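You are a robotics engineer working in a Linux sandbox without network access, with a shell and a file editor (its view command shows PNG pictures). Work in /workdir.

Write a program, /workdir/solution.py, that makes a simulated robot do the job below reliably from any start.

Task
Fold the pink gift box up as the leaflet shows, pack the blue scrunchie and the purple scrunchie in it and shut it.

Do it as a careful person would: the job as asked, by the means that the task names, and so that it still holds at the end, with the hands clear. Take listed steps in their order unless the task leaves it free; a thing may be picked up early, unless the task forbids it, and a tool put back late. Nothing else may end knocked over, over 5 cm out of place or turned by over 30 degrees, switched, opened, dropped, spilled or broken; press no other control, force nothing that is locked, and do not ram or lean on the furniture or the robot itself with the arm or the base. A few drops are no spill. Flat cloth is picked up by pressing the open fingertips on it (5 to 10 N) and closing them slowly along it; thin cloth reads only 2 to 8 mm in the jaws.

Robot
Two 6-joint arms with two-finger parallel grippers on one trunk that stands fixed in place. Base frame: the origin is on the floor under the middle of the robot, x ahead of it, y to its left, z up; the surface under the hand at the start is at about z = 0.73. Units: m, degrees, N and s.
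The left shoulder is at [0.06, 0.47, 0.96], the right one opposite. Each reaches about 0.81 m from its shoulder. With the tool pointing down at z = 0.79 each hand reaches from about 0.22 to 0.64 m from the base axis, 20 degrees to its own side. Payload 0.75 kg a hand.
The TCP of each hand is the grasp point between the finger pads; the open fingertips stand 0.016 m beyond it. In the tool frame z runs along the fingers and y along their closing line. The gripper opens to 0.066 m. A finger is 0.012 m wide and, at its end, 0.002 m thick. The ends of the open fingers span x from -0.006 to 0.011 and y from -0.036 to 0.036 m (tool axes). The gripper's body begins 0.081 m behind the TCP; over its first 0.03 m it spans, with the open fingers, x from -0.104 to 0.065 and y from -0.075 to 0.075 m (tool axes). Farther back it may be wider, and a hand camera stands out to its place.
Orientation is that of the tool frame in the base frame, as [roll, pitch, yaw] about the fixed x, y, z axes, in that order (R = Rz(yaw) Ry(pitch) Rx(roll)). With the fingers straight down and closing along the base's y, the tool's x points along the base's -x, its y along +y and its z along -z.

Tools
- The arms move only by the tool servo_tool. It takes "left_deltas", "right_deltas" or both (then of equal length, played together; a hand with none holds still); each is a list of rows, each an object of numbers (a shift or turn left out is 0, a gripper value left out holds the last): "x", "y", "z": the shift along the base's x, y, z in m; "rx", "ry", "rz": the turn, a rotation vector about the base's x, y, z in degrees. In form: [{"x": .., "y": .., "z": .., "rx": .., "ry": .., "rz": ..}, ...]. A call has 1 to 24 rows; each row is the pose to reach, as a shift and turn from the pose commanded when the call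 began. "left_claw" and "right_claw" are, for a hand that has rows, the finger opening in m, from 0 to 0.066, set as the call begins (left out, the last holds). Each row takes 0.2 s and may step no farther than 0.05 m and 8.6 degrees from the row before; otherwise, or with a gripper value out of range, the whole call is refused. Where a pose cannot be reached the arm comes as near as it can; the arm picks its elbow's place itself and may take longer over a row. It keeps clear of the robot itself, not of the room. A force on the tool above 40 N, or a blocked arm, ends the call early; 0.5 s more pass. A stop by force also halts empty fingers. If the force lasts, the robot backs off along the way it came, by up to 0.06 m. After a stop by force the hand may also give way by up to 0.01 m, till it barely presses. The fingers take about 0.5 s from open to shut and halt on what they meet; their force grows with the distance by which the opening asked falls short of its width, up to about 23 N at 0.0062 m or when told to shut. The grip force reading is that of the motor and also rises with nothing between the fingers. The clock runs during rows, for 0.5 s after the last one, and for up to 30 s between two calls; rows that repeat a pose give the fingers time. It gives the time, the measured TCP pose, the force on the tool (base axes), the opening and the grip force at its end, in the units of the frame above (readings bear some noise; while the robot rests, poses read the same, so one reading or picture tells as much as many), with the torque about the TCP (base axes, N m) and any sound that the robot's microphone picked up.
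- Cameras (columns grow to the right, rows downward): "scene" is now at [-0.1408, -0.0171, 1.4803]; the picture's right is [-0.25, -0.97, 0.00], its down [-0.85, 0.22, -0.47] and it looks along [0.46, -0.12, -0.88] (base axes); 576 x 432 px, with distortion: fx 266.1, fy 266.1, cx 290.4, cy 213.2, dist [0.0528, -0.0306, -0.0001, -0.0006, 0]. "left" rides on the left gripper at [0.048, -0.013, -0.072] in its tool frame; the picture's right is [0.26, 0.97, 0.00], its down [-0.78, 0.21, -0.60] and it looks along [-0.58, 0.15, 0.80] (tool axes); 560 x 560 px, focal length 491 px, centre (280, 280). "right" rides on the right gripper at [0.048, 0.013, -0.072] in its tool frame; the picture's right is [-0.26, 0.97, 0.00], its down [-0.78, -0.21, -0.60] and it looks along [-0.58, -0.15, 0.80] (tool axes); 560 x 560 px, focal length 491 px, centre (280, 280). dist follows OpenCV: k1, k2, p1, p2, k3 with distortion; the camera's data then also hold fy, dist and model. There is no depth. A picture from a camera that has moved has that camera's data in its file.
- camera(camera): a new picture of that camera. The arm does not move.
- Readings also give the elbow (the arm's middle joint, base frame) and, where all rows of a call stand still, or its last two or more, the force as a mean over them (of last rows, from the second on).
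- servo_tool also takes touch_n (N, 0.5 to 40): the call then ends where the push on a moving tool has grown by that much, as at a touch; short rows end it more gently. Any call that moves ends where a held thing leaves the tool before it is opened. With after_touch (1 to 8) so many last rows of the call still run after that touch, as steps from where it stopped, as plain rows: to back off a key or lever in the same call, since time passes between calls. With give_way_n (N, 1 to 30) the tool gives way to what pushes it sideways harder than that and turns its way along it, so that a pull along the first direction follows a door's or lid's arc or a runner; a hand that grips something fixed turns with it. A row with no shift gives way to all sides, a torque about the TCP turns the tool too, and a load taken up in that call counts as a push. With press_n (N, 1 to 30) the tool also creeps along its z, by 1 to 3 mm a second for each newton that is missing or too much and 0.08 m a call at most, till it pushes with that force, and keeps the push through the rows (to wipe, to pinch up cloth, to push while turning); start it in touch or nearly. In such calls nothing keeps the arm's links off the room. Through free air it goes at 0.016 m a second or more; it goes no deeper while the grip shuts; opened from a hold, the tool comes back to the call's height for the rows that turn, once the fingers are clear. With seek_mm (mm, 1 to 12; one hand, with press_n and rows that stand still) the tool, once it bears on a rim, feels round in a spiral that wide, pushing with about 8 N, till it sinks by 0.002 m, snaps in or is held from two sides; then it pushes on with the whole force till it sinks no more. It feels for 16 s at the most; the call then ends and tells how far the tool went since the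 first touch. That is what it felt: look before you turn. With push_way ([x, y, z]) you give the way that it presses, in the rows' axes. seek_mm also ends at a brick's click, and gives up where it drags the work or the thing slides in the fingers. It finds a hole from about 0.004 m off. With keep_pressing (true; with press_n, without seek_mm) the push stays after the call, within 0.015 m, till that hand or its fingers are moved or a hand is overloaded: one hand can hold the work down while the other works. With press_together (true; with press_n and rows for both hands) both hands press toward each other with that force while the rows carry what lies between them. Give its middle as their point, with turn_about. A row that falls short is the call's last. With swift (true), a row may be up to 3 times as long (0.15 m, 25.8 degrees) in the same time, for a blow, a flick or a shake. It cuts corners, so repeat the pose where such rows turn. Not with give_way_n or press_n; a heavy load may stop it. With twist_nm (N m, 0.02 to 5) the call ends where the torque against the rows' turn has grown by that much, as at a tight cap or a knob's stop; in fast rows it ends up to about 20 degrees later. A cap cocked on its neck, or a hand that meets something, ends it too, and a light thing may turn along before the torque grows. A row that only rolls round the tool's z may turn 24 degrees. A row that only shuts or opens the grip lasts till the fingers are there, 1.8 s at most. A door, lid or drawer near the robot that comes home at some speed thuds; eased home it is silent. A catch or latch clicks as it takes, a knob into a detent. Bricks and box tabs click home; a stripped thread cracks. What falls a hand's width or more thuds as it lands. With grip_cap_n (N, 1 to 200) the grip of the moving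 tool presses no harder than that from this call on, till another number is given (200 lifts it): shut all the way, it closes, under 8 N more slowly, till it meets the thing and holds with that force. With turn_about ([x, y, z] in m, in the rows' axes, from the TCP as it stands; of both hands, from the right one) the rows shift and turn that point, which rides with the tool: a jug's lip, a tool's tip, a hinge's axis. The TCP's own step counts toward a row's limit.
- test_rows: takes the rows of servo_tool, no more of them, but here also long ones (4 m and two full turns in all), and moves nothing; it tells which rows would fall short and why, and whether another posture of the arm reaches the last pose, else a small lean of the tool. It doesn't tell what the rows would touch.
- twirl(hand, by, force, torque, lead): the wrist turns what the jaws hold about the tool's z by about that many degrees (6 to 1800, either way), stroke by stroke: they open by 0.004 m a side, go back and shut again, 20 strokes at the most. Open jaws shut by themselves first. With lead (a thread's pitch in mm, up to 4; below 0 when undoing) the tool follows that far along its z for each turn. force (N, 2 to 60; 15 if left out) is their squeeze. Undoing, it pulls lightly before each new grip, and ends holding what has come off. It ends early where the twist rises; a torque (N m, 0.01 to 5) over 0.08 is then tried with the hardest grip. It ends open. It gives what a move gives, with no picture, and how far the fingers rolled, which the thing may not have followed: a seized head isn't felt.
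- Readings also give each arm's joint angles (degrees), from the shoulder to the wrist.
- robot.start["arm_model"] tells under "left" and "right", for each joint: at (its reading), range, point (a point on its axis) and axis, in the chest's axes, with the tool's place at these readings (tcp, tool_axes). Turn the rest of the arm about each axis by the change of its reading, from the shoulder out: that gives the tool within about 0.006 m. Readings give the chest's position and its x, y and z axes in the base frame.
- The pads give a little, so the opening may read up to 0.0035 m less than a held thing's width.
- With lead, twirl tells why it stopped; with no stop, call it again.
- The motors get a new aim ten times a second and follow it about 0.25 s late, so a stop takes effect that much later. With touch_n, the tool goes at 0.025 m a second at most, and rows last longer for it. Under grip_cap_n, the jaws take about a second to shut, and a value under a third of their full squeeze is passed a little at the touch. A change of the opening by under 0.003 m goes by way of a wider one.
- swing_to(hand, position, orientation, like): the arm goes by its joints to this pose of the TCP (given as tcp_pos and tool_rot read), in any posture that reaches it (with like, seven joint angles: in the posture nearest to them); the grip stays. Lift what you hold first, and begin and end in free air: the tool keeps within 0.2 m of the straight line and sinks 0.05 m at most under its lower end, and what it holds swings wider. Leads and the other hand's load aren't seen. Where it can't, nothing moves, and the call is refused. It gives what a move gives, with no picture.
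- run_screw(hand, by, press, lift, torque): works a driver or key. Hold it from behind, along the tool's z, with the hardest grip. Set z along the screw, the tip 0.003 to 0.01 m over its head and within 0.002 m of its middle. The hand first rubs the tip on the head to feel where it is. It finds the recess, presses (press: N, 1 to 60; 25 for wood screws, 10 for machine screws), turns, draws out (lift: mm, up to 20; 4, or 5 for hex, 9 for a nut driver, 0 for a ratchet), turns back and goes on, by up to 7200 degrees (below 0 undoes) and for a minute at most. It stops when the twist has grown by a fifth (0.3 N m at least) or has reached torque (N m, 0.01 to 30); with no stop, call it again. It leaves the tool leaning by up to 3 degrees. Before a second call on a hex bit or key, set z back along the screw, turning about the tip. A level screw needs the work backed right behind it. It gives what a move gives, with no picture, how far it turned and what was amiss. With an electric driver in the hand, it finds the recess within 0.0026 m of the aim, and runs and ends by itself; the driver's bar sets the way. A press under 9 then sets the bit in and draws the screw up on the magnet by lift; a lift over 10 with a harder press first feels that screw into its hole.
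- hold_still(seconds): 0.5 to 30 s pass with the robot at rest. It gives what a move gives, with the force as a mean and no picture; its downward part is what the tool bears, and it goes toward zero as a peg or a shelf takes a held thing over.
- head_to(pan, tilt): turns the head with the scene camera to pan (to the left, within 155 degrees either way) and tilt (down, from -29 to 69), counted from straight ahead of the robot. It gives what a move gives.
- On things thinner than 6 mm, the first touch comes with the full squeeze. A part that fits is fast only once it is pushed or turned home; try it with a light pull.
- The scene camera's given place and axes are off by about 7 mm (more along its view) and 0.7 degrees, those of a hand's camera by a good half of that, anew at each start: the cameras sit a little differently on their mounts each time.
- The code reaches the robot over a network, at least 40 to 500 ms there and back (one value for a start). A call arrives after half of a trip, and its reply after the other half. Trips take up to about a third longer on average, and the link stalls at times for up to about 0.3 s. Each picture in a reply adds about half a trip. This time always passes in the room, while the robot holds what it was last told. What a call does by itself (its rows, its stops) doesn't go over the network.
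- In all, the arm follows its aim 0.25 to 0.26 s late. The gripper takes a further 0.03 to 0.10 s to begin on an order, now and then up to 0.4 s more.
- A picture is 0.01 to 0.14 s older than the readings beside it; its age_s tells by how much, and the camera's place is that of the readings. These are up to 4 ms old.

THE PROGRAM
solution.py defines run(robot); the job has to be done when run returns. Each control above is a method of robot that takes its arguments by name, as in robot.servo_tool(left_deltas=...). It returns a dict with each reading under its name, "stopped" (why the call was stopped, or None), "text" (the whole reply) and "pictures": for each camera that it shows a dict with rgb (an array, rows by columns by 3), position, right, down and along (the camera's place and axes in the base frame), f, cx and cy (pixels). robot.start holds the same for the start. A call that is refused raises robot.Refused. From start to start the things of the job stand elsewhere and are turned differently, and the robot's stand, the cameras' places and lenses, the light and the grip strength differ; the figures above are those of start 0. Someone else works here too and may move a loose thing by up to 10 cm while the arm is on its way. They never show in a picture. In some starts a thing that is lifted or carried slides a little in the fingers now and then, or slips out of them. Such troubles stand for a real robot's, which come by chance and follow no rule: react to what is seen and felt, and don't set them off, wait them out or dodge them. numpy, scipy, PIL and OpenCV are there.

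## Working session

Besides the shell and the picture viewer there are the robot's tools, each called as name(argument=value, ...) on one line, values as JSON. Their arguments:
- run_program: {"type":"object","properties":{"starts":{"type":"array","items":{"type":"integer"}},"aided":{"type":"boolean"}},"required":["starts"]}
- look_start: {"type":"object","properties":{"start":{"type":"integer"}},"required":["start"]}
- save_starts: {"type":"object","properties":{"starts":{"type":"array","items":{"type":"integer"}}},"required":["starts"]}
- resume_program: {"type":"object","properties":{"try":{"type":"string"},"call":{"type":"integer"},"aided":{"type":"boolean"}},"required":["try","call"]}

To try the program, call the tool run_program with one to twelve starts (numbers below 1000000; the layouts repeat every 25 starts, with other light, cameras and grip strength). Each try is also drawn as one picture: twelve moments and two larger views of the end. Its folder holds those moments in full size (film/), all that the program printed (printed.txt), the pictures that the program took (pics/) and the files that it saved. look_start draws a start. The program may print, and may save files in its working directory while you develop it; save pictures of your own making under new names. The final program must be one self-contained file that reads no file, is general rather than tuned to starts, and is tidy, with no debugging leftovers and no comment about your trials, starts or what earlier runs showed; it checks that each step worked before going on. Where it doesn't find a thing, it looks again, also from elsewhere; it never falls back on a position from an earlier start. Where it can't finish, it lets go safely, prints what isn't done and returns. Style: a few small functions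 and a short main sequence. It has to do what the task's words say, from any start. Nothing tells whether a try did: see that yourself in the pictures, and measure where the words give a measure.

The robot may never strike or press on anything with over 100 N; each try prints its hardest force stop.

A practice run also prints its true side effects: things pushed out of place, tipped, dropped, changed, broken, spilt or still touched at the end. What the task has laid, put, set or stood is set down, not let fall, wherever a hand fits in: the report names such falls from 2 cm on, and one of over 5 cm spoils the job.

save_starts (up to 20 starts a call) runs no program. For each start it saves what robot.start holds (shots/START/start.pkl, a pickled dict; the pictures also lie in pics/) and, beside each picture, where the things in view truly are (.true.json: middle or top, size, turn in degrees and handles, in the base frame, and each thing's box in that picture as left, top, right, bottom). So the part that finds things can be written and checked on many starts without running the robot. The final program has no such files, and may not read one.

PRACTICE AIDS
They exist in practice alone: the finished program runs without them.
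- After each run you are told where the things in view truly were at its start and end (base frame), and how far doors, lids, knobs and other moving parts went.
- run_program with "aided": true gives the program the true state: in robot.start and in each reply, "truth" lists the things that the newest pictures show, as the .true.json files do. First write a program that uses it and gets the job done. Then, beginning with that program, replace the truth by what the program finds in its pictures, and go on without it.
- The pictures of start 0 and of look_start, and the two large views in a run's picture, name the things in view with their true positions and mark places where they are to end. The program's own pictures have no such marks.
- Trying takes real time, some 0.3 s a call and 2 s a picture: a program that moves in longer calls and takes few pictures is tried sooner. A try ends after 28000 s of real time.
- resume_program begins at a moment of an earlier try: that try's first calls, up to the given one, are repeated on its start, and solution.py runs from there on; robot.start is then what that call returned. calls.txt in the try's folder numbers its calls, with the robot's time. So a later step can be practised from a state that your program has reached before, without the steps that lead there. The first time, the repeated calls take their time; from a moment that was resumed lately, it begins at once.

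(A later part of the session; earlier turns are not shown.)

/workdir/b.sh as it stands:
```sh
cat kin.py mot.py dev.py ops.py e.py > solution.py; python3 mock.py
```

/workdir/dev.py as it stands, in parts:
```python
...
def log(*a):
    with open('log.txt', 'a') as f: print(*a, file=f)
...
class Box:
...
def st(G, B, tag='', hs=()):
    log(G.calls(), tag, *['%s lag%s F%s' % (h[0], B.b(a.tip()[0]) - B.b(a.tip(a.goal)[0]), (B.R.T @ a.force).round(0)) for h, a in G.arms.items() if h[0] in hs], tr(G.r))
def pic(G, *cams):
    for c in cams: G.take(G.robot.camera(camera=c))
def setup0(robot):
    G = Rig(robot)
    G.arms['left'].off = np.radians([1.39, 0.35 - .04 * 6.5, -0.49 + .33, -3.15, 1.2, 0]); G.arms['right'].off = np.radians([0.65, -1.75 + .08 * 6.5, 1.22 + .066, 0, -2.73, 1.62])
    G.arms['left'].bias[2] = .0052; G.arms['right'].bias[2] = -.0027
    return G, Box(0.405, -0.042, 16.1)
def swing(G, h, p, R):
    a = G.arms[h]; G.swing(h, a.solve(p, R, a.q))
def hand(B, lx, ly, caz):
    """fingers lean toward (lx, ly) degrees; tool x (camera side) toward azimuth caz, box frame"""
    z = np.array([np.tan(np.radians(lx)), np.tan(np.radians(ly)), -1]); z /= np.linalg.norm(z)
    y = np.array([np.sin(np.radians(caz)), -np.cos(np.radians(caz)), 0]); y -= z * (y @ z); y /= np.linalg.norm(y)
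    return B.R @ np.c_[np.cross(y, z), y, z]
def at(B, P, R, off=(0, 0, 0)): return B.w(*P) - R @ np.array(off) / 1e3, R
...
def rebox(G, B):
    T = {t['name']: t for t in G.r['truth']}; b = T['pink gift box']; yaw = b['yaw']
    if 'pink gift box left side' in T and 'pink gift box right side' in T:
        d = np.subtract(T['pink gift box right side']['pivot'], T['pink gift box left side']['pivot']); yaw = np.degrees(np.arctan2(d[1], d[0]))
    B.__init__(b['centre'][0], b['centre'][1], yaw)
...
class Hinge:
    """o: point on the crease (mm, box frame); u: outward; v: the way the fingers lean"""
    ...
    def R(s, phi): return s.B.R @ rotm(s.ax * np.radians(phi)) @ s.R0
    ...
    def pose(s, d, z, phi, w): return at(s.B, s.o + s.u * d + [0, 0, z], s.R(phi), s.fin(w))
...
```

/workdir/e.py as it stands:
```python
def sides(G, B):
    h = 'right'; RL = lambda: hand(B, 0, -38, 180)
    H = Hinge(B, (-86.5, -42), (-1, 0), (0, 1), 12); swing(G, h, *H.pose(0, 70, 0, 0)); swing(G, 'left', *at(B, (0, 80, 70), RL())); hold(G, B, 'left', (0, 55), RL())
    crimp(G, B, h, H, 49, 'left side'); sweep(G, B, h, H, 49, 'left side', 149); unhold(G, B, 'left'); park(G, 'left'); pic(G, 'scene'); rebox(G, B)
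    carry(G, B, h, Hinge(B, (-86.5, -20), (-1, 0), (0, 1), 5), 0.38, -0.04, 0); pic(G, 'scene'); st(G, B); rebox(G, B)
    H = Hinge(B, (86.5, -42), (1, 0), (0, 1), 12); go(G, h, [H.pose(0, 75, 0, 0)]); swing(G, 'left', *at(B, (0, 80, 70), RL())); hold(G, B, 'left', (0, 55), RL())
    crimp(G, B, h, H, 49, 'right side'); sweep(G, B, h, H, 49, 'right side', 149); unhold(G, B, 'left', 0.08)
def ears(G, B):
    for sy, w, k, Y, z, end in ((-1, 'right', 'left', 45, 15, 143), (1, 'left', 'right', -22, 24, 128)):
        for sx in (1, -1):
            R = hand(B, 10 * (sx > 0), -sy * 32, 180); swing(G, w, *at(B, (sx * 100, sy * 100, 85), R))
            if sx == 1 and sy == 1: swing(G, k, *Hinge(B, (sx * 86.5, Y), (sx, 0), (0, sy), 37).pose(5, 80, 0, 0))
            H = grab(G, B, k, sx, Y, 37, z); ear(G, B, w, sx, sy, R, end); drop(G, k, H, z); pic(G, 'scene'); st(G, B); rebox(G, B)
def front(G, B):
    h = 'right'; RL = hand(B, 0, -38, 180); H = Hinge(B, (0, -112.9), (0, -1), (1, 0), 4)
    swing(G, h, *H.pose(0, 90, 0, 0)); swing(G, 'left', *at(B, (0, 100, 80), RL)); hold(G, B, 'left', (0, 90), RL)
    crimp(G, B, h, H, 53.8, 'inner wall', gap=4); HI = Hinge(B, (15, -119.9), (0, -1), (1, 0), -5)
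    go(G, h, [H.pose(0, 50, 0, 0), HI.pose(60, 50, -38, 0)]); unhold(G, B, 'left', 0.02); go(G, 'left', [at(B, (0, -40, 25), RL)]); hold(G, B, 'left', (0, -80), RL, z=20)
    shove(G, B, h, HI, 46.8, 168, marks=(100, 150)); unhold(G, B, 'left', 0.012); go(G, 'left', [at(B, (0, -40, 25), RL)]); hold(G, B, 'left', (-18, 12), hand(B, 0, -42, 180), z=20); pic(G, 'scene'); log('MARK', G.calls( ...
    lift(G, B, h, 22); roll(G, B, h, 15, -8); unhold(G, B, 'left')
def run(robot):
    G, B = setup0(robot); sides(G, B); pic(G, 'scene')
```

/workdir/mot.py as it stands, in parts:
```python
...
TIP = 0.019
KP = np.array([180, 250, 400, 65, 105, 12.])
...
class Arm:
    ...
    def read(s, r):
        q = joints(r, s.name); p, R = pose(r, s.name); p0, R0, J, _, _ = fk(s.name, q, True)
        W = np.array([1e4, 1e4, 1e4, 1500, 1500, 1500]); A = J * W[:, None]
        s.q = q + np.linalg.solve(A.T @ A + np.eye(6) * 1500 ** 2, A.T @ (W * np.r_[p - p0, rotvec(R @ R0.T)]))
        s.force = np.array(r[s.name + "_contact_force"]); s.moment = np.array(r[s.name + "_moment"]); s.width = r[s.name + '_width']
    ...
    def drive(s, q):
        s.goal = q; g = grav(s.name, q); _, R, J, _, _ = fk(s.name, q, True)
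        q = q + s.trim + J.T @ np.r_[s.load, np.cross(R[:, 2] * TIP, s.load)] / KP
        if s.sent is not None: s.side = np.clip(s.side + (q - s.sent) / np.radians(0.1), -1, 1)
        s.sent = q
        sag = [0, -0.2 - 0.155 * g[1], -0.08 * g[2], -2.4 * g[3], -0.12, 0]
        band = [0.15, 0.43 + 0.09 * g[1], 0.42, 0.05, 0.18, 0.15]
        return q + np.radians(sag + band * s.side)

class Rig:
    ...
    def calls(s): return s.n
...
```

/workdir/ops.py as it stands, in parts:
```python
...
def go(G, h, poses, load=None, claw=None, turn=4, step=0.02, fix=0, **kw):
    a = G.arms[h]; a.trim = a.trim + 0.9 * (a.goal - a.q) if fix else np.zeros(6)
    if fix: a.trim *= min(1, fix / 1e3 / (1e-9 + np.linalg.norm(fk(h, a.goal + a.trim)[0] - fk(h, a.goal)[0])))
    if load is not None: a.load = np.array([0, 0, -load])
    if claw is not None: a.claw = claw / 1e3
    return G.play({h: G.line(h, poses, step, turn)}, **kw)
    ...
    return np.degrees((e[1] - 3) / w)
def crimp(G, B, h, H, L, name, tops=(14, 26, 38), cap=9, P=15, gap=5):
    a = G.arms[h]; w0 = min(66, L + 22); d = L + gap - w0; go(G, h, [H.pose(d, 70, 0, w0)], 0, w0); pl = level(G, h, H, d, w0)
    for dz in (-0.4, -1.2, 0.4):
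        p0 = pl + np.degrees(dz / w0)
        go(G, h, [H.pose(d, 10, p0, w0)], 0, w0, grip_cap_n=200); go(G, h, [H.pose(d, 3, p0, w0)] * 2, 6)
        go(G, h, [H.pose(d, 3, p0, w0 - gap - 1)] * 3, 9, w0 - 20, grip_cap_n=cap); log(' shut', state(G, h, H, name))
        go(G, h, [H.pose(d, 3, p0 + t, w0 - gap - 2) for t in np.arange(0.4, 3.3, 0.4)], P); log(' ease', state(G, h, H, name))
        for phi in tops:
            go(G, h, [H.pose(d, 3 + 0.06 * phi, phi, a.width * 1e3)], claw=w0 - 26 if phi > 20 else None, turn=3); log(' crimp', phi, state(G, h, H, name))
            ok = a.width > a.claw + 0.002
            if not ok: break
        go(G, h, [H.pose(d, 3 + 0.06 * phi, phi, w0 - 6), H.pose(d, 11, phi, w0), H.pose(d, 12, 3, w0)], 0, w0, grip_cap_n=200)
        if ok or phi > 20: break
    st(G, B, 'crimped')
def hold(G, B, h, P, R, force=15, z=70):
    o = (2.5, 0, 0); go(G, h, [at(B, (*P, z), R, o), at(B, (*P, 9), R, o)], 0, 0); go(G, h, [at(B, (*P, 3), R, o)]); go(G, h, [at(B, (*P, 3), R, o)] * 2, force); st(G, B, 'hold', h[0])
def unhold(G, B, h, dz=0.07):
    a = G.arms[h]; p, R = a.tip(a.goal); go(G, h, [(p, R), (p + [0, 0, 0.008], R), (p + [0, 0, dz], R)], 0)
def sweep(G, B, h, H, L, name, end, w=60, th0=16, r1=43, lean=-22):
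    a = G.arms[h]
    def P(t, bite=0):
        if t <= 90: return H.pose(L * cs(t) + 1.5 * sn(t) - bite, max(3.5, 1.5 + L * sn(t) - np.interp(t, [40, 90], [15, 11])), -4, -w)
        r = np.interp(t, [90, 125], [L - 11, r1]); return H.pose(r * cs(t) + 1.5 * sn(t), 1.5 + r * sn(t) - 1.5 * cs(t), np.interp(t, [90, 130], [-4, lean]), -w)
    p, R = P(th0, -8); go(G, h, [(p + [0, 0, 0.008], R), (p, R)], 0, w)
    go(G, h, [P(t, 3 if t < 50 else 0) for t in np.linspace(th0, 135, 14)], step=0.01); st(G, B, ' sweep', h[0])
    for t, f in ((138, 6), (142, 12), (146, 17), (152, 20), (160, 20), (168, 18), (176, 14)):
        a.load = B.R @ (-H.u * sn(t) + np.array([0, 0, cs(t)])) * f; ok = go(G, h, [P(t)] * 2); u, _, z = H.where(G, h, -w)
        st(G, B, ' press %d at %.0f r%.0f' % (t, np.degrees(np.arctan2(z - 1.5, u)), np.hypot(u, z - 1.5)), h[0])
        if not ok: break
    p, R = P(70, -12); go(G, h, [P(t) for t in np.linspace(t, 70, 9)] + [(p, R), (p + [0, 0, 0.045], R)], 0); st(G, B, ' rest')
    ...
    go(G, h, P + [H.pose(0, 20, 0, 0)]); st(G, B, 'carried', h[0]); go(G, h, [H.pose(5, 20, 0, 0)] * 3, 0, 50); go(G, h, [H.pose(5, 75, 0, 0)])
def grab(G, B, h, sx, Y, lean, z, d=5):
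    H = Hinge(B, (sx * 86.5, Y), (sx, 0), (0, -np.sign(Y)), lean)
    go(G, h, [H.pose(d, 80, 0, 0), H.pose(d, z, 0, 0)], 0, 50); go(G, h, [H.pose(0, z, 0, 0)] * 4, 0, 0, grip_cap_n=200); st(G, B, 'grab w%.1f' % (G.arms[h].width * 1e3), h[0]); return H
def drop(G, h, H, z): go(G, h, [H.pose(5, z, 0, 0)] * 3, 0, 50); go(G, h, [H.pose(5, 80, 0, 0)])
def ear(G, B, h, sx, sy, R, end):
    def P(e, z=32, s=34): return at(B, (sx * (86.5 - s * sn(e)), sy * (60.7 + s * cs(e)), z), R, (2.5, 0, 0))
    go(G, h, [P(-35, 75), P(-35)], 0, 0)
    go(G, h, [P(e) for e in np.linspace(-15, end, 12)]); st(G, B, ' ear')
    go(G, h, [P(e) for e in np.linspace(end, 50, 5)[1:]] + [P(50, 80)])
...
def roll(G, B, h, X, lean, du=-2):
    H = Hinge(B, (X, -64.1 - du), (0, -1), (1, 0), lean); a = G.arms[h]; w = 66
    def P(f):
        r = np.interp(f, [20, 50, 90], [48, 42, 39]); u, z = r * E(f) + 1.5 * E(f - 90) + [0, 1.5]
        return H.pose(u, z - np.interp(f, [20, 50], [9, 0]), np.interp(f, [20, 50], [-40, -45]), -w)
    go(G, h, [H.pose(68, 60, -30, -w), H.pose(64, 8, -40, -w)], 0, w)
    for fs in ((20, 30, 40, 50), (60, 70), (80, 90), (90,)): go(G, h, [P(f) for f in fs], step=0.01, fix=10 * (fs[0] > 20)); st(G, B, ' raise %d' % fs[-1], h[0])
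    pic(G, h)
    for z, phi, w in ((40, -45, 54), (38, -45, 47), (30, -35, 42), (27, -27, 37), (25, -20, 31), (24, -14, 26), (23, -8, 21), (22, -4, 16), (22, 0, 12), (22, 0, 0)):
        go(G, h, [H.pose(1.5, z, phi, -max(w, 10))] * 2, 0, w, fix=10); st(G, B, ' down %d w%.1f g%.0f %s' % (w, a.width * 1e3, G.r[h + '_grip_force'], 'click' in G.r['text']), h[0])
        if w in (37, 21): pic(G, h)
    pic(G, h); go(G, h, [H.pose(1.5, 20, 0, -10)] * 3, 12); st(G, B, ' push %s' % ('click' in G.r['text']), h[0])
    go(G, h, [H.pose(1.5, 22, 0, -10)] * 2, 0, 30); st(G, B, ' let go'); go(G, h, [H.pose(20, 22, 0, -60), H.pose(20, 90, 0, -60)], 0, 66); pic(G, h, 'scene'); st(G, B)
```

```bash
cd /workdir; cat $(ls -d runs/* | tail -1)/log.txt
```

```text
5 hold l lag[ 0.1 -0.8 -0.1] F[-1.  3. 18.] box [0.405, -0.043, 0.731] 16.0 t0 
  level [-0.5  0.2]
 shut 0.1/w56.9/g6/F14/[-10.1  -0.3   2.9]
 ease 2.9/w56.4/g8/F18/[-10.   -0.2   2.8]
 crimp 14 19.2/w55.5/g8/F20/[-9.9  0.8  3.5]
 crimp 26 33.2/w54.3/g8/F20/[-9.9  1.7  4.7]
 crimp 38 46.4/w51.2/g7/F22/[-8.7  2.3  6.2]
20 crimped box [0.406, -0.043, 0.731] 16.0 t0 Ls=18
22  sweep r lag[-2.7  1.5  0.6] F[0. 1. 5.] box [0.406, -0.043, 0.731] 16.0 t0 Ls=128
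23  press 138 at 136 r42 r lag[-0.6  0.3 -0.9] F[-10.  -3.   6.] box [0.406, -0.043, 0.731] 16.0 t0 Ls=135
24  press 142 at 141 r42 r lag[ 0.1  0.6 -1.4] F[-12.  -2.  11.] box [0.406, -0.043, 0.731] 16.0 t0 Ls=140 Lfe=-9 Lbe=-9
25  press 146 at 145 r43 r lag[ 0.2  0.3 -1.1] F[-10.  -2.  14.] box [0.406, -0.043, 0.731] 16.0 t0 Ls=144 Lfe=-20 Lbe=-20
26  press 152 at 151 r43 r lag[-0.   0.5 -0.5] F[-12.  -2.  18.] box [0.406, -0.043, 0.731] 16.0 t0 Ls=149 Lfe=-36 Lbe=-36
27  press 160 at 160 r43 r lag[ 0.4  0.2 -1.4] F[-9. -1. 18.] box [0.406, -0.043, 0.731] 16.0 t0 Ls=160 Lfe=-74 Lbe=-74
28  press 168 at 161 r43 r lag[-1.1  0.4  3.6] F[-14.  -8.  26.] box [0.406, -0.043, 0.731] 16.0 t0 Ls=161 Lfe=-78 Lbe=-79
STOP stopped in row 2 (right hand): the force on the tool passed its limit at 40 N (the readings are from after the stop); the commanded pose is now the measured one []
29  press 176 at 160 r43 r lag[0. 0. 0.] F[-5. -2.  6.] box [0.406, -0.043, 0.731] 16.0 t0 Ls=160 Lfe=-77 Lbe=-77
31  rest box [0.407, -0.042, 0.731] 16.0 t0 Ls=92 Lfe=-41 Lbe=-41
38 carried r lag[-1.  -0.3 -0.7] F[ -6. -10.   2.] box [0.377, -0.04, 0.732] 0.0 t0 Ls=89 Lfe=-40 Lbe=-41
41  box [0.377, -0.04, 0.732] 0.0 t0 Ls=90 Lfe=-40 Lbe=-41
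46 hold l lag[ 1.3 -1.  -0.3] F[ 2. -1. 18.] box [0.377, -0.04, 0.731] 0.0 t0 Ls=90 Lbe=-41
  level [1.  0.7]
 shut 1.4/w58.8/g5/F1/[-7.7 -0.9  3.2]
 ease 4.3/w55.9/g7/F4/[-7.  -2.7  3. ]
 crimp 14 18.6/w50.5/g6/F4/[-4.5 -6.   3.3]
 crimp 26 28.5/w46.0/g8/F3/[-3.2 -9.2  3.5]
 crimp 38 41.4/w43.5/g6/F2/[-3.  -9.8  5.8]
61 crimped box [0.37, -0.041, 0.731] -3.0 t0 Ls=90 Rs=16 Lbe=-40
63  sweep r lag[4.2 0.5 3.3] F[-9. -8.  4.] box [0.37, -0.041, 0.731] -3.0 t0 Ls=90 Rs=119 Lfe=-40 Lbe=-40
64  press 138 at 140 r43 r lag[-1.7  1.5 -2.4] F[ 4. -1.  7.] box [0.37, -0.041, 0.731] -3.0 t0 Ls=90 Rs=135 Lfe=-40 Lbe=-40
65  press 142 at 145 r43 r lag[-2.4  1.3 -2.8] F[10.  2. 12.] box [0.37, -0.041, 0.731] -3.0 t0 Ls=90 Rs=141 Lfe=-40 Rfe=-12 Lbe=-40 Rbe=-12
66  press 146 at 150 r44 r lag[-2.9  1.4 -2.9] F[15.  5. 15.] box [0.37, -0.041, 0.731] -3.0 t0 Ls=90 Rs=146 Lfe=-40 Rfe=-26 Lbe=-40 Rbe=-26
67  press 152 at 154 r44 r lag[-2.1  1.3 -1.9] F[13.  3. 18.] box [0.37, -0.041, 0.731] -3.0 t0 Ls=90 Rs=151 Lfe=-40 Rfe=-43 Lbe=-40 Rbe=-43
68  press 160 at 162 r44 r lag[-1.8  1.5 -2.5] F[11.  6. 22.] box [0.37, -0.041, 0.731] -3.0 t0 Ls=90 Rs=161 Lfe=-40 Rfe=-77 Lbe=-40 Rbe=-77
69  press 168 at 162 r43 r lag[0.6 1.7 2.6] F[ 9.  5. 26.] box [0.37, -0.041, 0.731] -3.0 t0 Ls=90 Rs=161 Lfe=-40 Rfe=-79 Lbe=-40 Rbe=-79
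70  press 176 at 162 r43 r lag[2.  2.  8.7] F[ 4.  2. 24.] box [0.37, -0.041, 0.731] -3.0 t0 Ls=90 Rs=161 Lfe=-40 Rfe=-79 Lbe=-40 Rbe=-79
71  rest box [0.37, -0.041, 0.731] -3.0 t0 Ls=90 Rs=91 Rfe=-41 Lbe=-40 Rbe=-41
```

```bash
cd /workdir; python3 - <<'EOF'
s=open('/workdir/e.py').read()
s=s[:s.index('def run')]+'''def run(robot):
    G, B = setup0(robot); B = Box(0.377, -0.04, 0); h = 'right'; RL = hand(B, 0, -38, 180)
    H = Hinge(B, (86.5, -42), (1, 0), (0, 1), 12); swing(G, h, *H.pose(0, 75, 0, 0)); swing(G, 'left', *at(B, (0, 80, 70), RL)); hold(G, B, 'left', (0, 55), RL)
    take = G.take
    def tk(r):
        take(r); a = G.arms[h]
        if 'left_width' in r: log('   cmd-goal', np.degrees(a.cmd - a.goal), 'q-goal', np.degrees(a.q - a.goal), 'F', a.force, 'M', a.moment.round(2) * 10, 'LF', G.arms['left'].force, 'q', np.degrees(a.q).round())
        return r
    G.take = tk
    crimp(G, B, h, H, 49, 'right side', tops=(14,)); log(G.r['text']); pic(G, 'scene', 'left', 'right')
'''
open('/workdir/e.py','w').write(s)
EOF
sh b.sh; sed -n 39,43p runs/031_start0/calls.txt
```

```text
mock ok 30 calls
39 57.5 s servo_tool
40 58.7 s servo_tool
41 58.8 s camera
42 61.3 s servo_tool
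43 63.2 s swing_to
```

resume_program(try="runs/031_start0", call=41, aided=true)

```text
start 0: the program ran to its end; ended at 83 s after 21 calls; force stops 1, the hardest at 40 N; side effects: order box is still touched; picture: runs/032_start0/film.png
truly, at the start (base frame, m): pink gift box middle [0.405, -0.042, 0.731], turned 16.0 degrees; blue scrunchie middle [0.563, 0.213, 0.739], turned -127.0 degrees; pink gift box inside top [0.404, -0.041, 0.733], turned 16.0 degrees; purple scrunchie middle [0.506, -0.358, 0.739], turned -65.0 degrees; pink gift box lid middle [0.357, 0.123, 0.731], turned to -0.0 degrees (shut 90.0, open 0.0); pink gift box lid flap middle [0.336, 0.199, 0.731], turned to 0.0 degrees (shut 90.0, open 0.0); pink gift box left lid wing middle [0.26, 0.098, 0.731], turned to 0.0 degrees (shut 90.0, open 0.0); pink gift box back wall middle [0.38, 0.043, 0.731], turned to -0.0 degrees (shut 90.0, open 0.0); pink gift box inner wall middle [0.445, -0.181, 0.731], turned to -0.0 degrees (shut 90.0, open 0.0); pink gift box right lid wing middle [0.453, 0.154, 0.731], turned to 0.0 degrees (shut 90.0, open 0.0); pink gift box wall top middle [0.437, -0.154, 0.731], turned to -0.0 degrees (shut 90.0, open 0.0); pink gift box left back ear middle [0.274, 0.012, 0.731], turned to 0.0 degrees (shut 90.0, open 0.0); pink gift box left front ear middle [0.323, -0.159, 0.731], turned to -0.0 degrees (shut 90.0, open 0.0); pink gift box front wall middle [0.429, -0.128, 0.731], turned to -0.0 degrees (shut 90.0, open 0.0); pink gift box right back ear middle [0.487, 0.073, 0.731], turned to 0.0 degrees (shut 90.0, open 0.0); pink gift box left side middle [0.298, -0.073, 0.731], turned to -0.0 degrees (shut 90.0, open 0.0)
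truly, at the end (base frame, m): pink gift box middle [0.374, -0.042, 0.731], turned -2.0 degrees; blue scrunchie middle [0.563, 0.213, 0.739], turned -127.0 degrees; pink gift box inside top [0.374, -0.04, 0.733], turned -2.0 degrees; purple scrunchie middle [0.506, -0.358, 0.739], turned -65.0 degrees; pink gift box back wall middle [0.377, 0.047, 0.731], turned to 0.3 degrees (shut 90.0, open 0.0); pink gift box right side middle [0.485, -0.045, 0.733], turned to 3.0 degrees (shut 90.0, open 0.0); pink gift box right front ear middle [0.482, -0.135, 0.733], turned to 0.1 degrees (shut 90.0, open 0.0); pink gift box lid middle [0.38, 0.13, 0.732], turned to -0.2 degrees (shut 90.0, open 0.0); pink gift box left back ear middle [0.272, 0.043, 0.756], turned to -40.5 degrees (shut 90.0, open 0.0); pink gift box right back ear middle [0.488, 0.043, 0.733], turned to 0.4 degrees (shut 90.0, open 0.0); pink gift box left side middle [0.288, -0.039, 0.756], turned to 89.5 degrees (shut 90.0, open 0.0); pink gift box front wall middle [0.372, -0.131, 0.732], turned to 0.1 degrees (shut 90.0, open 0.0); pink gift box wall top middle [0.371, -0.159, 0.732], turned to -0.0 degrees (shut 90.0, open 0.0); pink gift box right lid wing middle [0.48, 0.13, 0.732], turned to 0.0 degrees (shut 90.0, open 0.0); pink gift box left lid wing middle [0.28, 0.136, 0.732], turned to 0.0 degrees (shut 90.0, open 0.0); pink gift box inner wall middle [0.37, -0.186, 0.732], turned to -0.0 degrees (shut 90.0, open 0.0)
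truly, parts that move: pink gift box lid turns from 90 (shut) to 0 (open) degrees: -0 at the start, -0.2 to -0 on the way, -0.2 at the end; pink gift box lid flap turns from 90 (shut) to 0 (open) degrees: 0 at the start, 0 to 0 on the way, -0 at the end; pink gift box left lid wing turns from 90 (shut) to 0 (open) degrees: 0 at the start, 0 to 0 on the way, 0 at the end; pink gift box back wall turns from 90 (shut) to 0 (open) degrees: -0 at the start, -0.1 to 0.4 on the way, 0.3 at the end; pink gift box inner wall turns from 90 (shut) to 0 (open) degrees: -0 at the start, -0 to -0 on the way, -0 at the end; pink gift box right lid wing turns from 90 (shut) to 0 (open) degrees: 0 at the start, 0 to 0 on the way, 0 at the end; pink gift box wall top turns from 90 (shut) to 0 (open) degrees: -0 at the start, -0 to -0 on the way, -0 at the end; pink gift box left back ear turns from 90 (shut) to 0 (open) degrees: 0 at the start, -78.8 to 0.1 on the way, -40.5 at the end
```

```bash
cd /workdir; cut -c1-250 $(ls -d runs/* | tail -1)/log.txt | head -40
```

```text
5 hold l lag[ 1.3 -1.2 -0.1] F[ 2.  0. 19.] box [0.378, -0.041, 0.731] 0.0 t0 Ls=90 Lbe=-41
   cmd-goal [-0.1 -0.4 -0.7  0.3  0.1 -0.1] q-goal [ 0.1  0.1  0.   0.2 -0.   0.4] F [-12.6 -10.7   0.9] M [ 1.8 -2.3 -0.7] LF [ 1.9  0.4 19.7] q [ 39.  50.  58.  10.  67. -56.]
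   cmd-goal [ 0.1 -0.4  0.1  0.2 -0.3 -0.1] q-goal [-0.1 -0.2  0.4  0.3 -0.1 -0.4] F [2.3 0.7 3.6] M [-1.4  2.3  0.2] LF [ 1.  -0.7 20. ] q [ 39.  54.  63.  10.  57. -57.]
   cmd-goal [ 0.1  0.4  0.4  0.  -0.2 -0.1] q-goal [-0.  -0.2  0.4  0.2  0.2 -0.2] F [-2.8 -3.7 12.4] M [-2.   6.1  0.9] LF [ 0.   0.5 18.4] q [ 39.  55.  63.  10.  57. -57.]
   cmd-goal [ 0.1 -2.9 -0.7  0.2  0.1  0.1] q-goal [ 0.1 -0.1  0.1  0.1  0.2 -0.1] F [ 0.4  1.3 -4.9] M [ 0.8 -1.7  0.1] LF [-2.1  1.9 20.6] q [ 39.  54.  62.  10.  58. -57.]
   cmd-goal [-0.1 -0.4 -0.7  0.5  0.1 -0.2] q-goal [ 0.  -0.5  1.1  0.1 -0.8 -0.1] F [-14.4 -11.4   2.7] M [ 0.2 -2.3 -0.4] LF [-1.2  1.5 20.7] q [ 37.  62.  47.  15.  73. -58.]
   cmd-goal [-0.1  0.4  0.4  0.1 -0.3 -0.2] q-goal [-0.1 -0.6  1.   0.1 -0.1  0. ] F [-13.8  -9.7  13.8] M [-2.4 -2.4 -0.4] LF [ 0.2  0.7 17.8] q [ 37.  63.  47.  15.  73. -58.]
   cmd-goal [-0.1 -3.  -0.7  0.5  0.1  0.2] q-goal [-0.1 -0.  -0.5  0.2  0.4  0.1] F [14.1 10.5 -4. ] M [-1.1  2.2  0.9] LF [-1.   1.2 21.1] q [ 37.  62.  45.  15.  75. -58.]
  level [0.5 0.7]
   cmd-goal [ 0.1 -3.   0.1  0.2 -0.3  0.2] q-goal [-0.   0.4 -0.9  0.2  0.7  0.1] F [14.3 10.5 -4. ] M [-0.8  2.4  0.3] LF [ 0.   1.4 20.5] q [ 38.  58.  56.  13.  64. -58.]
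   cmd-goal [ 0.1  0.4  0.4  0.  -0.3 -0.1] q-goal [-0.   0.  -0.1 -0.2  0.5  0.2] F [-4.6 -5.1 11.8] M [-2.1  0.2 -1.2] LF [ 0.5 -0.5 18.2] q [ 38.  58.  56.  12.  64. -58.]
   cmd-goal [ 0.1 -1.4  0.5 -0.1 -0.3 -0. ] q-goal [-0.3  0.2 -0.5 -0.3  0.1 -0.1] F [9.3 4.6 1.8] M [0.5 1.6 0.2] LF [-0.8  1.3 19.9] q [ 38.  58.  57.  12.  63. -58.]
 shut 1.4/w59.4/g6/F2/[-7.5 -2.   3.4]
   cmd-goal [ 0.1 -1.   0.8 -0.2 -0.1  0.1] q-goal [-0.4  0.1 -0.3 -0.4 -0.   0.2] F [18.9 10.6  4.5] M [-0.7  4.2  0.5] LF [-0.9  1.3 19.4] q [ 39.  55.  62.  10.  58. -57.]
 ease 4.9/w56.7/g8/F4/[-6.  -3.2  2.9]
   cmd-goal [ 0.1 -0.8  0.8 -0.   0.2  0.1] q-goal [-0.8  0.1  0.1 -0.3 -0.  -0.1] F [17.2  9.5  2.6] M [-1.2  2.6 -0.1] LF [-0.9  0.8 18.3] q [ 42.  48.  77.  -1.  40. -49.]
 crimp 14 19.5/w52.1/g6/F3/[-4.5 -6.4  3.4]
   cmd-goal [-0.1 -0.4 -0.7  0.2  0.1 -0.1] q-goal [ 0.1 -0.3  0.7 -0.3 -0.5  0. ] F [-11.2  -9.3   2.3] M [ 1.4 -2.1 -0.3] LF [-1.   0.9 20.5] q [ 40.  53.  64.   9.  56. -56.]
18 crimped box [0.374, -0.042, 0.731] -2.0 t0 Ls=90 Rs=3 Lbe=-40
t: 82.6
left_tcp_pos: [0.3708, 0.0222, 0.7389]
left_tool_rot: [-143.4, 2.5, 177.1]
left_contact_force: [-1.0, 0.9, 20.5]
left_moment: [-0.23, 0.1, 0.04]
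left_width: 0.0
left_grip_force: 17.1
left_joint angles: [46.7, 45.7, 0.0, 93.7, 65.1, 26.7, -13.4]
left_elbow: [0.2359, 0.2841, 1.127]
right_tcp_pos: [0.4814, -0.0873, 0.76]
right_tool_rot: [-178.6, 10.3, -88.2]
right_contact_force: [-11.2, -9.3, 2.3]
right_moment: [0.14, -0.21, -0.03]
right_width: 0.066
right_grip_force: 0.1
right_joint angles: [39.7, 53.0, 0.0, 64.1, 8.7, 55.7, -56.4]
right_elbow: [0.272, -0.2941, 1.093]
right joints allow a turn about the tool's z of: [230.0, -110.0]
chest position: [-0.0002, -0.0, 0.96]
chest axes: [[1.0, 0.0, 0.0003], [0.0, 1.0, 0.0], [-0.0003, 0.0, 1.0]]
head pan, tilt: [-14.4, 61.8]
```

```bash
cd /workdir; python3 - <<'EOF'
s=open('/workdir/mot.py').read()
s=s.replace("q = q + s.trim + J.T @ np.r_[s.load, np.cross(R[:, 2] * TIP, s.load)] / KP","tau = J.T @ np.r_[s.load, np.cross(R[:, 2] * TIP, s.load)]; q = q + s.trim + tau / KP")
s=s.replace("0.43 + 0.09 * g[1]","0.43 + 0.09 * abs(g[1] - tau[1])")
open('/workdir/mot.py','w').write(s)
s=open('/workdir/ops.py').read()
s=s.replace("cap=9, P=15,","cap=9, P=18,")
s=s.replace("((138, 6), (142, 12), (146, 17), (152, 20), (160, 20), (168, 18), (176, 14))","((142, 12), (151, 20), (160, 21))")
s=s.replace("go(G, h, [P(-35, 75), P(-35)], 0, 0)","go(G, h, [P(-72, 75), P(-72)], 0, 0)").replace("np.linspace(-15, end, 12)","np.linspace(-55, end, 15)")
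s=s.replace("def grab(G, B, h, sx, Y, lean, z, d=5)","def grab(G, B, h, sx, Y, lean, z, d=0)").replace("go(G, h, [H.pose(5, z, 0, 0)] * 3, 0, 50); go(G, h, [H.pose(5, 80, 0, 0)])","go(G, h, [H.pose(0, z, 0, 0)] * 2, 0, 30); go(G, h, [H.pose(0, 80, 0, 0)])").replace("H.pose(d, z, 0, 0)], 0, 50)","H.pose(d, z, 0, 0)], 0, 36)")
open('/workdir/ops.py','w').write(s)
s=open('/workdir/e.py').read()
s=s[:s.index('def run')].replace("at(B, (sx * 100, sy * 100, 85), R)","at(B, (sx * 115, sy * 80, 85), R)")+'''def run(robot):
    G, B = setup0(robot); sides(G, B); pic(G, 'scene'); rebox(G, B); log('MARK', G.calls()); ears(G, B); log('MARK', G.calls()); front(G, B)
'''
open('/workdir/e.py','w').write(s)
EOF
sh b.sh
```

```text
MOCK run:316>sides:297>hold:233 {'left': 'joints [-50.  43.  96. -71.  15.   4.]'}
MOCK run:316>sides:298>unhold:235 {'left': 'joints [-50.  36.  98. -59.  17.  -9.]'}
MOCK run:316>ears:307>ear:259 {'left': 'joints [-59.  31. 113. -62.  17.   2.]'}
MOCK run:316>front:314>unhold:235 {'c': '11 mm R rail - L rail'}
mock ok 184 calls
```

run_program(starts=[0], aided=true)

```text
start 0: the program ran to its end; ended at 262 s after 170 calls; force stops 1, the hardest at 40 N; side effects: none; picture: runs/033_start0/film.png
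truly, at the start (base frame, m): pink gift box middle [0.405, -0.042, 0.731], turned 16.0 degrees; blue scrunchie middle [0.563, 0.213, 0.739], turned -127.0 degrees; pink gift box inside top [0.404, -0.041, 0.733], turned 16.0 degrees; purple scrunchie middle [0.506, -0.358, 0.739], turned -65.0 degrees; pink gift box lid middle [0.357, 0.123, 0.731], turned to -0.0 degrees (shut 90.0, open 0.0); pink gift box lid flap middle [0.336, 0.199, 0.731], turned to 0.0 degrees (shut 90.0, open 0.0); pink gift box left lid wing middle [0.26, 0.098, 0.731], turned to 0.0 degrees (shut 90.0, open 0.0); pink gift box back wall middle [0.38, 0.043, 0.731], turned to -0.0 degrees (shut 90.0, open 0.0); pink gift box inner wall middle [0.445, -0.181, 0.731], turned to -0.0 degrees (shut 90.0, open 0.0); pink gift box right lid wing middle [0.453, 0.154, 0.731], turned to 0.0 degrees (shut 90.0, open 0.0); pink gift box wall top middle [0.437, -0.154, 0.731], turned to -0.0 degrees (shut 90.0, open 0.0); pink gift box left back ear middle [0.274, 0.012, 0.731], turned to 0.0 degrees (shut 90.0, open 0.0); pink gift box left front ear middle [0.323, -0.159, 0.731], turned to -0.0 degrees (shut 90.0, open 0.0); pink gift box front wall middle [0.429, -0.128, 0.731], turned to -0.0 degrees (shut 90.0, open 0.0); pink gift box right back ear middle [0.487, 0.073, 0.731], turned to 0.0 degrees (shut 90.0, open 0.0); pink gift box left side middle [0.298, -0.073, 0.731], turned to -0.0 degrees (shut 90.0, open 0.0)
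truly, at the end (base frame, m): pink gift box middle [0.377, -0.038, 0.732], turned -3.0 degrees; blue scrunchie middle [0.563, 0.213, 0.739], turned -127.0 degrees; pink gift box inside top [0.377, -0.036, 0.733], turned -3.0 degrees; purple scrunchie middle [0.506, -0.358, 0.739], turned -65.0 degrees; pink gift box inner wall middle [0.372, -0.117, 0.79], turned to 78.6 degrees (shut 90.0, open 0.0); pink gift box wall top middle [0.371, -0.135, 0.773], turned to 14.0 degrees (shut 90.0, open 0.0); pink gift box left back ear middle [0.315, 0.038, 0.759], turned to 65.1 degrees (shut 90.0, open 0.0); pink gift box front wall middle [0.372, -0.118, 0.751], turned to 50.6 degrees (shut 90.0, open 0.0); pink gift box right front ear middle [0.434, -0.106, 0.76], turned to 80.9 degrees (shut 90.0, open 0.0); pink gift box left side middle [0.287, -0.033, 0.756], turned to 81.6 degrees (shut 90.0, open 0.0); pink gift box right back ear middle [0.445, 0.029, 0.759], turned to 68.3 degrees (shut 90.0, open 0.0); pink gift box back wall middle [0.381, 0.051, 0.732], turned to 0.0 degrees (shut 90.0, open 0.0); pink gift box left front ear middle [0.312, -0.098, 0.76], turned to 83.9 degrees (shut 90.0, open 0.0); pink gift box right side middle [0.466, -0.043, 0.756], turned to 82.1 degrees (shut 90.0, open 0.0); pink gift box lid middle [0.386, 0.134, 0.731], turned to -0.0 degrees (shut 90.0, open 0.0); pink gift box left lid wing middle [0.286, 0.142, 0.732], turned to 0.2 degrees (shut 90.0, open 0.0)
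truly, parts that move: pink gift box lid turns from 90 (shut) to 0 (open) degrees: -0 at the start, -0.2 to 0.1 on the way, -0 at the end; pink gift box lid flap turns from 90 (shut) to 0 (open) degrees: 0 at the start, 0 to 0 on the way, 0 at the end; pink gift box left lid wing turns from 90 (shut) to 0 (open) degrees: 0 at the start, 0 to 0.2 on the way, 0.2 at the end; pink gift box back wall turns from 90 (shut) to 0 (open) degrees: -0 at the start, -0.3 to 0.4 on the way, 0 at the end; pink gift box inner wall turns from 90 (shut) to 0 (open) degrees: -0 at the start, -0 to 151.5 on the way, 78.6 at the end; pink gift box right lid wing turns from 90 (shut) to 0 (open) degrees: 0 at the start, 0 to 0.1 on the way, 0.1 at the end; pink gift box wall top turns from 90 (shut) to 0 (open) degrees: -0 at the start, -0 to 34.5 on the way, 14 at the end; pink gift box left back ear turns from 90 (shut) to 0 (open) degrees: 0 at the start, -46.5 to 131 on the way, 65.1 at the end
```

```bash
cd /workdir; cat $(ls -d runs/* | tail -1)/log.txt | sed -e 's/box \[0\.//; s/, 0\.73[0-9]\]//' | tail -n +13
```

```text
26  rest 406, -0.042 17.0 t0 Ls=81 Lfe=-30 Lbe=-30
32 carried r lag[-0.5 -0.3  0.5] F[-4. -8.  4.] 377, -0.04 0.0 t1 Ls=89 Lfe=-27 Lbe=-29
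35  377, -0.04 0.0 t0 Ls=81 Lfe=-27 Lbe=-29
40 hold l lag[ 1.6 -1.7 -0.1] F[ 9. -9. 10.] 378, -0.041 0.0 t0 Ls=81 Lbe=-29
  level [1.1 0.8]
 shut 1.3/w59.9/g7/F5/[-8.5 -1.7  3.4]
 ease 4.8/w58.1/g7/F12/[-6.9 -2.1  3.1]
 crimp 14 20.2/w57.1/g9/F10/[-7.6 -3.   3.2]
 crimp 26 32.9/w51.4/g6/F6/[-4.6 -5.9  3.9]
 crimp 38 12.1/w37.8/g0/F6/[-3.  -7.7  3.8]
55 crimped 373, -0.04 -2.0 t0 Ls=80 Rs=12 Lbe=-29
57  sweep r lag[4.  0.5 3.8] F[-10.  -9.   3.] 372, -0.04 -3.0 t0 Ls=80 Rs=121 Lfe=-27 Lbe=-29
58  press 142 at 143 r44 r lag[-2.1  0.9 -0.7] F[12.  4. 10.] 372, -0.04 -3.0 t0 Ls=80 Rs=140 Lfe=-27 Rfe=-9 Lbe=-29 Rbe=-9
59  press 151 at 149 r45 r lag[-1.3  0.6  1.1] F[ 7. -1. 14.] 372, -0.04 -3.0 t0 Ls=80 Rs=146 Lfe=-27 Rfe=-25 Lbe=-29 Rbe=-25
60  press 160 at 153 r45 r lag[0.  0.9 3.9] F[ 8.  2. 19.] 371, -0.04 -3.0 t0 Ls=80 Rs=152 Lfe=-27 Rfe=-45 Lbe=-29 Rbe=-45
61  rest 371, -0.04 -3.0 t0 Ls=80 Rs=82 Rfe=-33 Lbe=-29 Rbe=-33
MARK 63
67 grab w2.0 l lag[ 1.6 -0.7 -0.4] F[-10.   8.   4.] 374, -0.044 -2.0 t0 Ls=80 Rs=89 Rfe=-33 Lbe=-29 Rbe=-10
69  ear 375, -0.042 -3.0 t0 Ls=80 Rs=89 Lfe=-27 Rfe=142 Lbe=-29 Rbe=-9
73  376, -0.042 -3.0 t0 Ls=80 Rs=83 Lfe=-27 Rfe=71 Lbe=-29 Rbe=-21
76 grab w2.0 l lag[ 1.7 -0.4 -1.4] F[-2.  4.  4.] 378, -0.042 -3.0 t0 Ls=90 Rs=82 Lfe=-27 Rfe=71 Lbe=-9 Rbe=-21
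78  ear 379, -0.042 -2.0 t0 Ls=90 Rs=82 Lfe=166 Rfe=71 Lbe=-9 Rbe=-21
82  379, -0.043 -3.0 t0 Ls=81 Rs=82 Lfe=84 Rfe=71 Lbe=-19 Rbe=-21
86 grab w2.0 r lag[-1.1  1.8 -1.1] F[-7. -6.  3.] 376, -0.042 -3.0 t0 Ls=81 Rs=90 Lfe=84 Rfe=71 Lbe=-19 Rbe=-21
88  ear 376, -0.041 -3.0 t0 Ls=81 Rs=90 Lfe=84 Rfe=71 Lbe=-19 Rbe=137
92  377, -0.041 -3.0 t0 Ls=81 Rs=83 Lfe=84 Rfe=71 Lbe=-19 Rbe=69
95 grab w2.0 r lag[ 0.4  0.7 -0.5] F[-3. -4.  4.] 376, -0.041 -3.0 t0 Ls=90 Rs=83 Lfe=84 Rfe=71 Lbe=-19 Rbe=68
97  ear 376, -0.042 -4.0 t0 Ls=90 Rs=83 Lfe=84 Rfe=71 Lbe=131 Rbe=68
101  377, -0.041 -4.0 t0 Ls=82 Rs=83 Rfe=71 Lbe=65 Rbe=68
MARK 101
106 hold l lag[ 1.  -0.1 -0. ] F[ 1. -0. 15.] 377, -0.042 -4.0 t0 Ls=82 Rs=83 Rfe=71 Lbe=65 Rbe=68
  level [-1.4  0.1]
 shut -0.0/w60.3/g9/F14/[-5.6 -1.   3. ]
 ease 1.5/w60.1/g8/F19/[-5.4 -0.9  2.7]
 crimp 14 9.9/w59.2/g8/F18/[-5.3 -0.4  3.6]
 crimp 26 18.1/w58.0/g8/F19/[-5.3  0.2  4.2]
 crimp 38 31.9/w54.8/g7/F18/[-4.2  1.2  5.8]
121 crimped 377, -0.042 -4.0 t0 Ls=82 Rs=83 Rfe=71 Lbe=65 Rbe=68 T=3 I=10
127 hold l lag[-1.4 -0.2 -1.2] F[  8. -11.  11.] 377, -0.042 -3.0 t0 Ls=82 Rs=83 Rfe=71 Lbe=65 Rbe=68 T=3 I=10
129  shove 100 r lag[ 3.2 -4.1 -1. ] F[ -6. -10.   5.] 375, -0.04 -2.0 t0 Ls=82 Rs=83 Rfe=71 Lbe=65 Rbe=68 T=17 I=66
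130  shove 150 r lag[ 2.5 -0.1  2.2] F[-7. -7.  8.] 375, -0.04 -2.0 t0 Ls=82 Rs=83 Rfe=75 Lbe=65 Rbe=68 T=14 I=131
131  shove 168 r lag[2.8 0.8 4.1] F[ -8. -10.  12.] 375, -0.04 -2.0 t0 Ls=82 Rs=83 Rfe=81 Lbe=65 Rbe=68 T=13 I=152
132  rest 375, -0.04 -2.0 t0 Ls=82 Rs=82 Rfe=71 Lbe=65 Rbe=68 T=6 I=78
137 hold l lag[ 2.6 -1.5 -0.2] F[ 9. -9. 11.] 375, -0.04 -2.0 t0 Ls=82 Rs=82 Rfe=71 Lbe=65 Rbe=68 T=6 I=78
MARK 138
140  pinched 2.1 r lag[-1.3 -0.7 -1.8] F[ -9. -11.   4.] 375, -0.04 -2.0 t0 Ls=82 Rs=82 Lfe=84 Rfe=71 Lbe=65 Rbe=68 T=7 I=84
141  lifted r lag[-0.6 -2.4 -3. ] F[-12. -17.  -0.] 375, -0.04 -2.0 t0 Ls=82 Rs=78 Lfe=84 Rfe=74 Lbe=65 Rbe=68 F=41 T=7 I=70
143  rest 375, -0.04 -2.0 t0 Ls=82 Rs=78 Lfe=84 Rfe=71 Lbe=65 Rbe=68 F=16 T=6 I=73
145  raise 50 r lag[-0.3 -2.2 -3.8] F[-2. -5. -7.] 375, -0.04 -2.0 t0 Ls=82 Rs=77 Lfe=84 Rfe=73 Lbe=65 Rbe=68 F=42 T=6 I=73
146  raise 70 r lag[ 0.7 -3.  -3.2] F[-3. -8. -2.] 375, -0.04 -2.0 t0 Ls=82 Rs=73 Lfe=84 Rfe=79 Lbe=65 Rbe=68 F=60 T=6 I=73
147  raise 90 r lag[-0.   0.4  2.3] F[ -8. -10.   2.] 375, -0.04 -2.0 t0 Ls=80 Rs=73 Lfe=89 Rfe=95 Lbe=65 Rbe=68 F=87 T=5 I=72
148  raise 90 r lag[0.2 1.9 2.4] F[ -9. -10.   3.] 375, -0.039 -2.0 t0 Ls=80 Rs=73 Lfe=89 Rfe=97 Lbe=65 Rbe=68 F=88 T=5 I=72
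150  down 54 w54.3 g0 False r lag[2.4 1.3 0.1] F[-1. -1.  3.] 375, -0.039 -2.0 t0 Ls=80 Rs=75 Lfe=89 Rfe=92 Lbe=65 Rbe=68 F=87 T=4 I=71
151  down 47 w47.5 g1 False r lag[0.6 0.4 1.6] F[ 1. -1.  4.] 375, -0.039 -2.0 t0 Ls=80 Rs=76 Lfe=89 Rfe=88 Lbe=65 Rbe=68 F=86 T=4 I=71
152  down 42 w41.8 g0 False r lag[-0.4  3.1  6.3] F[-6. -9.  9.] 375, -0.039 -2.0 t0 Ls=80 Rs=77 Lfe=100 Rfe=97 Lbe=65 Rbe=68 F=92 T=6 I=79
153  down 37 w37.5 g2 False r lag[ 0.5  3.7 10.9] F[-13. -15.  21.] 375, -0.039 -2.0 t0 Ls=80 Rs=79 Lfe=99 Rfe=98 Lbe=65 Rbe=68 F=92 T=10 I=85
STOP stopped in row 3 (right hand): the force on the tool passed its limit at 40 N (the readings are from after the stop); the commanded pose is now the measured one []
155  down 31 w35.9 g3 False r lag[0. 0. 0.] F[ 1.  1. -1.] 376, -0.039 -2.0 t0 Ls=81 Rs=81 Lfe=90 Rfe=90 Lbe=65 Rbe=68 F=90 T=7 I=100
157  down 26 w28.6 g11 False r lag[ 1.9  5.7 13.8] F[-10. -11.  16.] 377, -0.037 -2.0 t0 Ls=82 Rs=82 Lfe=90 Rfe=90 Lbe=65 Rbe=68 F=90 T=10 I=110
158  down 21 w25.3 g13 False r lag[ 2.5  7.  14.1] F[-11. -12.  23.] 377, -0.037 -2.0 t0 Ls=83 Rs=83 Lfe=91 Rfe=91 Lbe=65 Rbe=68 F=90 T=15 I=113
160  down 16 w23.0 g18 False r lag[ 2.9  7.8 14.5] F[-9. -8. 20.] 377, -0.037 -2.0 t0 Ls=84 Rs=84 Lfe=90 Rfe=90 Lbe=65 Rbe=68 F=90 T=21 I=116
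161  down 12 w20.8 g18 False r lag[ 3.2  8.3 13.8] F[-9. -7. 19.] 377, -0.037 -2.0 t0 Ls=85 Rs=85 Lfe=90 Rfe=90 Lbe=65 Rbe=68 F=90 T=25 I=119
162  down 0 w18.6 g18 False r lag[ 2.9  8.  13.2] F[ 7. 11.  8.] 377, -0.037 -2.0 t0 Ls=86 Rs=86 Lfe=90 Rfe=90 Lbe=65 Rbe=68 F=90 T=28 I=120
164  push False r lag[ 2.9  6.4 13.6] F[ 2.  3. 21.] 377, -0.037 -3.0 t0 Ls=87 Rs=87 Lfe=90 Rfe=90 Lbe=65 Rbe=68 F=90 T=34 I=125
165  let go 377, -0.039 -3.0 t0 Ls=87 Rs=87 Lfe=90 Rfe=90 Lbe=65 Rbe=68 F=90 T=25 I=125
168  377, -0.039 -3.0 t0 Ls=82 Rs=82 Lfe=84 Rfe=81 Lbe=65 Rbe=68 F=51 T=14 I=79
```

```bash
cd /workdir; python3 - <<'EOF'
s=open('/workdir/ops.py').read()
s=s.replace("((142, 12), (151, 20), (160, 21))","((142, 12), (151, 20), (160, 22), (162, 22), (162, 22))").replace("ok = go(G, h, [P(t)] * 2);","ok = go(G, h, [P(t)] * 2, fix=8 * (t > 150));")
s=s.replace("tops=(14, 26, 38), cap=9, P=18","tops=(14, 24, 33), cap=9, P=22")
s=s.replace("def grab(G, B, h, sx, Y, lean, z, d=0)","def grab(G, B, h, sx, Y, lean, z, d=4)").replace("H.pose(d, z, 0, 0)], 0, 36)","H.pose(d, z, 0, 0)], 0, 52)")
s=s.replace("go(G, h, [H.pose(0, z, 0, 0)] * 2, 0, 30); go(G, h, [H.pose(0, 80, 0, 0)])","go(G, h, [H.pose(4, z, 0, 0)] * 3 + [H.pose(4, 80, 0, 0)], 0, 52)")
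i=s.index("    for z, phi, w in ((40, -45")
s=s[:i]+'''    for z, phi, w in ((39, -45, 58), (35, -38, 52), (27.7, -30, 48), (23.4, -22, 40.5), (20.3, -13, 31), (18.4, -6, 23.4), (15.8, -2, 16), (14, 0, 0)):
        go(G, h, [H.pose(1.5, z, phi, -max(w, 10))] * 2, 0, w, fix=6); st(G, B, ' down %d w%.1f g%.0f %s' % (w, a.width * 1e3, G.r[h + '_grip_force'], 'click' in G.r['text']), h[0])
        if w in (40.5,): pic(G, h)
    pic(G, h); go(G, h, [H.pose(1.5, 12, 0, -10)] * 3, 15); st(G, B, ' push w%.1f %s' % (a.width * 1e3, 'click' in G.r['text']), h[0]); log('MARK', G.calls())
    go(G, h, [H.pose(1.5, 14, 0, -10)] * 2, 0); k = 'left'; unhold(G, B, k); R = hand(B, 15, -20, 180)
    go(G, k, [at(B, (-40, -60, 75), R, (2.5, 0, 0)), at(B, (-40, -60, 56), R, (2.5, 0, 0))]); pic(G, k)
    for f in (8, 16, 24): go(G, k, [at(B, (-40, -60, 52), R, (2.5, 0, 0))] * 2, f); st(G, B, ' ridge %d w%.1f %s' % (f, a.width * 1e3, 'click' in G.r['text']), 'lr')
    go(G, h, [H.pose(1.5, 14, 0, -10)] * 2, 0, 30); st(G, B, ' let go %s' % ('click' in G.r['text'])); unhold(G, B, k, 0.04); st(G, B); go(G, h, [H.pose(20, 22, 0, -60), H.pose(20, 90, 0, -60)], 0, 66); pic(G, h, k, 'scene'); st(G, B)
'''
open('/workdir/ops.py','w').write(s)
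s=open('/workdir/e.py').read()
s=s.replace("roll(G, B, h, 15, -8); unhold(G, B, 'left')","roll(G, B, h, 52, -8)")
open('/workdir/e.py','w').write(s)
EOF
sh b.sh
cat > l.sh <<'EOF'
cat $(ls -d runs/* | tail -1)/log.txt | sed -e 's/box \[0\.//; s/, 0\.73[0-9]\]//; s/ t0 / /; s/  */ /g' "$@"
EOF
```

```text
MOCK run:319>sides:300>hold:233 {'left': 'joints [-50.  43.  96. -71.  15.   4.]'}
MOCK run:319>sides:301>unhold:235 {'left': 'joints [-50.  36.  98. -59.  17.  -9.]'}
MOCK run:319>ears:310>ear:259 {'left': 'joints [-59.  31. 113. -62.  17.   2.]'}
MOCK run:319>front:317>roll:295 {'c': '6 mm R rail - L block'}
MOCK run:319>front:317>roll:296 {'c': '2 mm R cube - L block'}
MOCK run:319>front:317>roll:297 {'c': '1 mm R cube - L block'}
MOCK run:319>front:317>roll:297>unhold:235 {'c': '1 mm R cube - L block'}
mock ok 188 calls
```

```bash
cd /workdir; sed -i 's/R = hand(B, 15, -20, 180)/R = hand(B, 22, -32, 180)/' ops.py; sh b.sh
```

```text
MOCK run:319>sides:300>hold:233 {'left': 'joints [-50.  43.  96. -71.  15.   4.]'}
MOCK run:319>sides:301>unhold:235 {'left': 'joints [-50.  36.  98. -59.  17.  -9.]'}
MOCK run:319>ears:310>ear:259 {'left': 'joints [-59.  31. 113. -62.  17.   2.]'}
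MOCK run:319>front:317>roll:295 {'c': '10 mm R rail - L block'}
MOCK run:319>front:317>roll:296 {'c': '3 mm R cube - L block'}
MOCK run:319>front:317>roll:297 {'c': '6 mm R cube - L block'}
MOCK run:319>front:317>roll:297>unhold:235 {'c': '6 mm R cube - L block'}
mock ok 188 calls
```

```bash
cd /workdir; sed -i 's/R = hand(B, 22, -32, 180)/R = hand(B, 15, -25, 230)/' ops.py; sh b.sh
```

```text
MOCK run:319>sides:300>hold:233 {'left': 'joints [-50.  43.  96. -71.  15.   4.]'}
MOCK run:319>sides:301>unhold:235 {'left': 'joints [-50.  36.  98. -59.  17.  -9.]'}
MOCK run:319>ears:310>ear:259 {'left': 'joints [-59.  31. 113. -62.  17.   2.]'}
MOCK run:319>front:317>roll:296 {'c': '12 mm R cube - L rail'}
MOCK run:319>front:317>roll:297 {'c': '10 mm R cube - L rail'}
mock ok 188 calls
```

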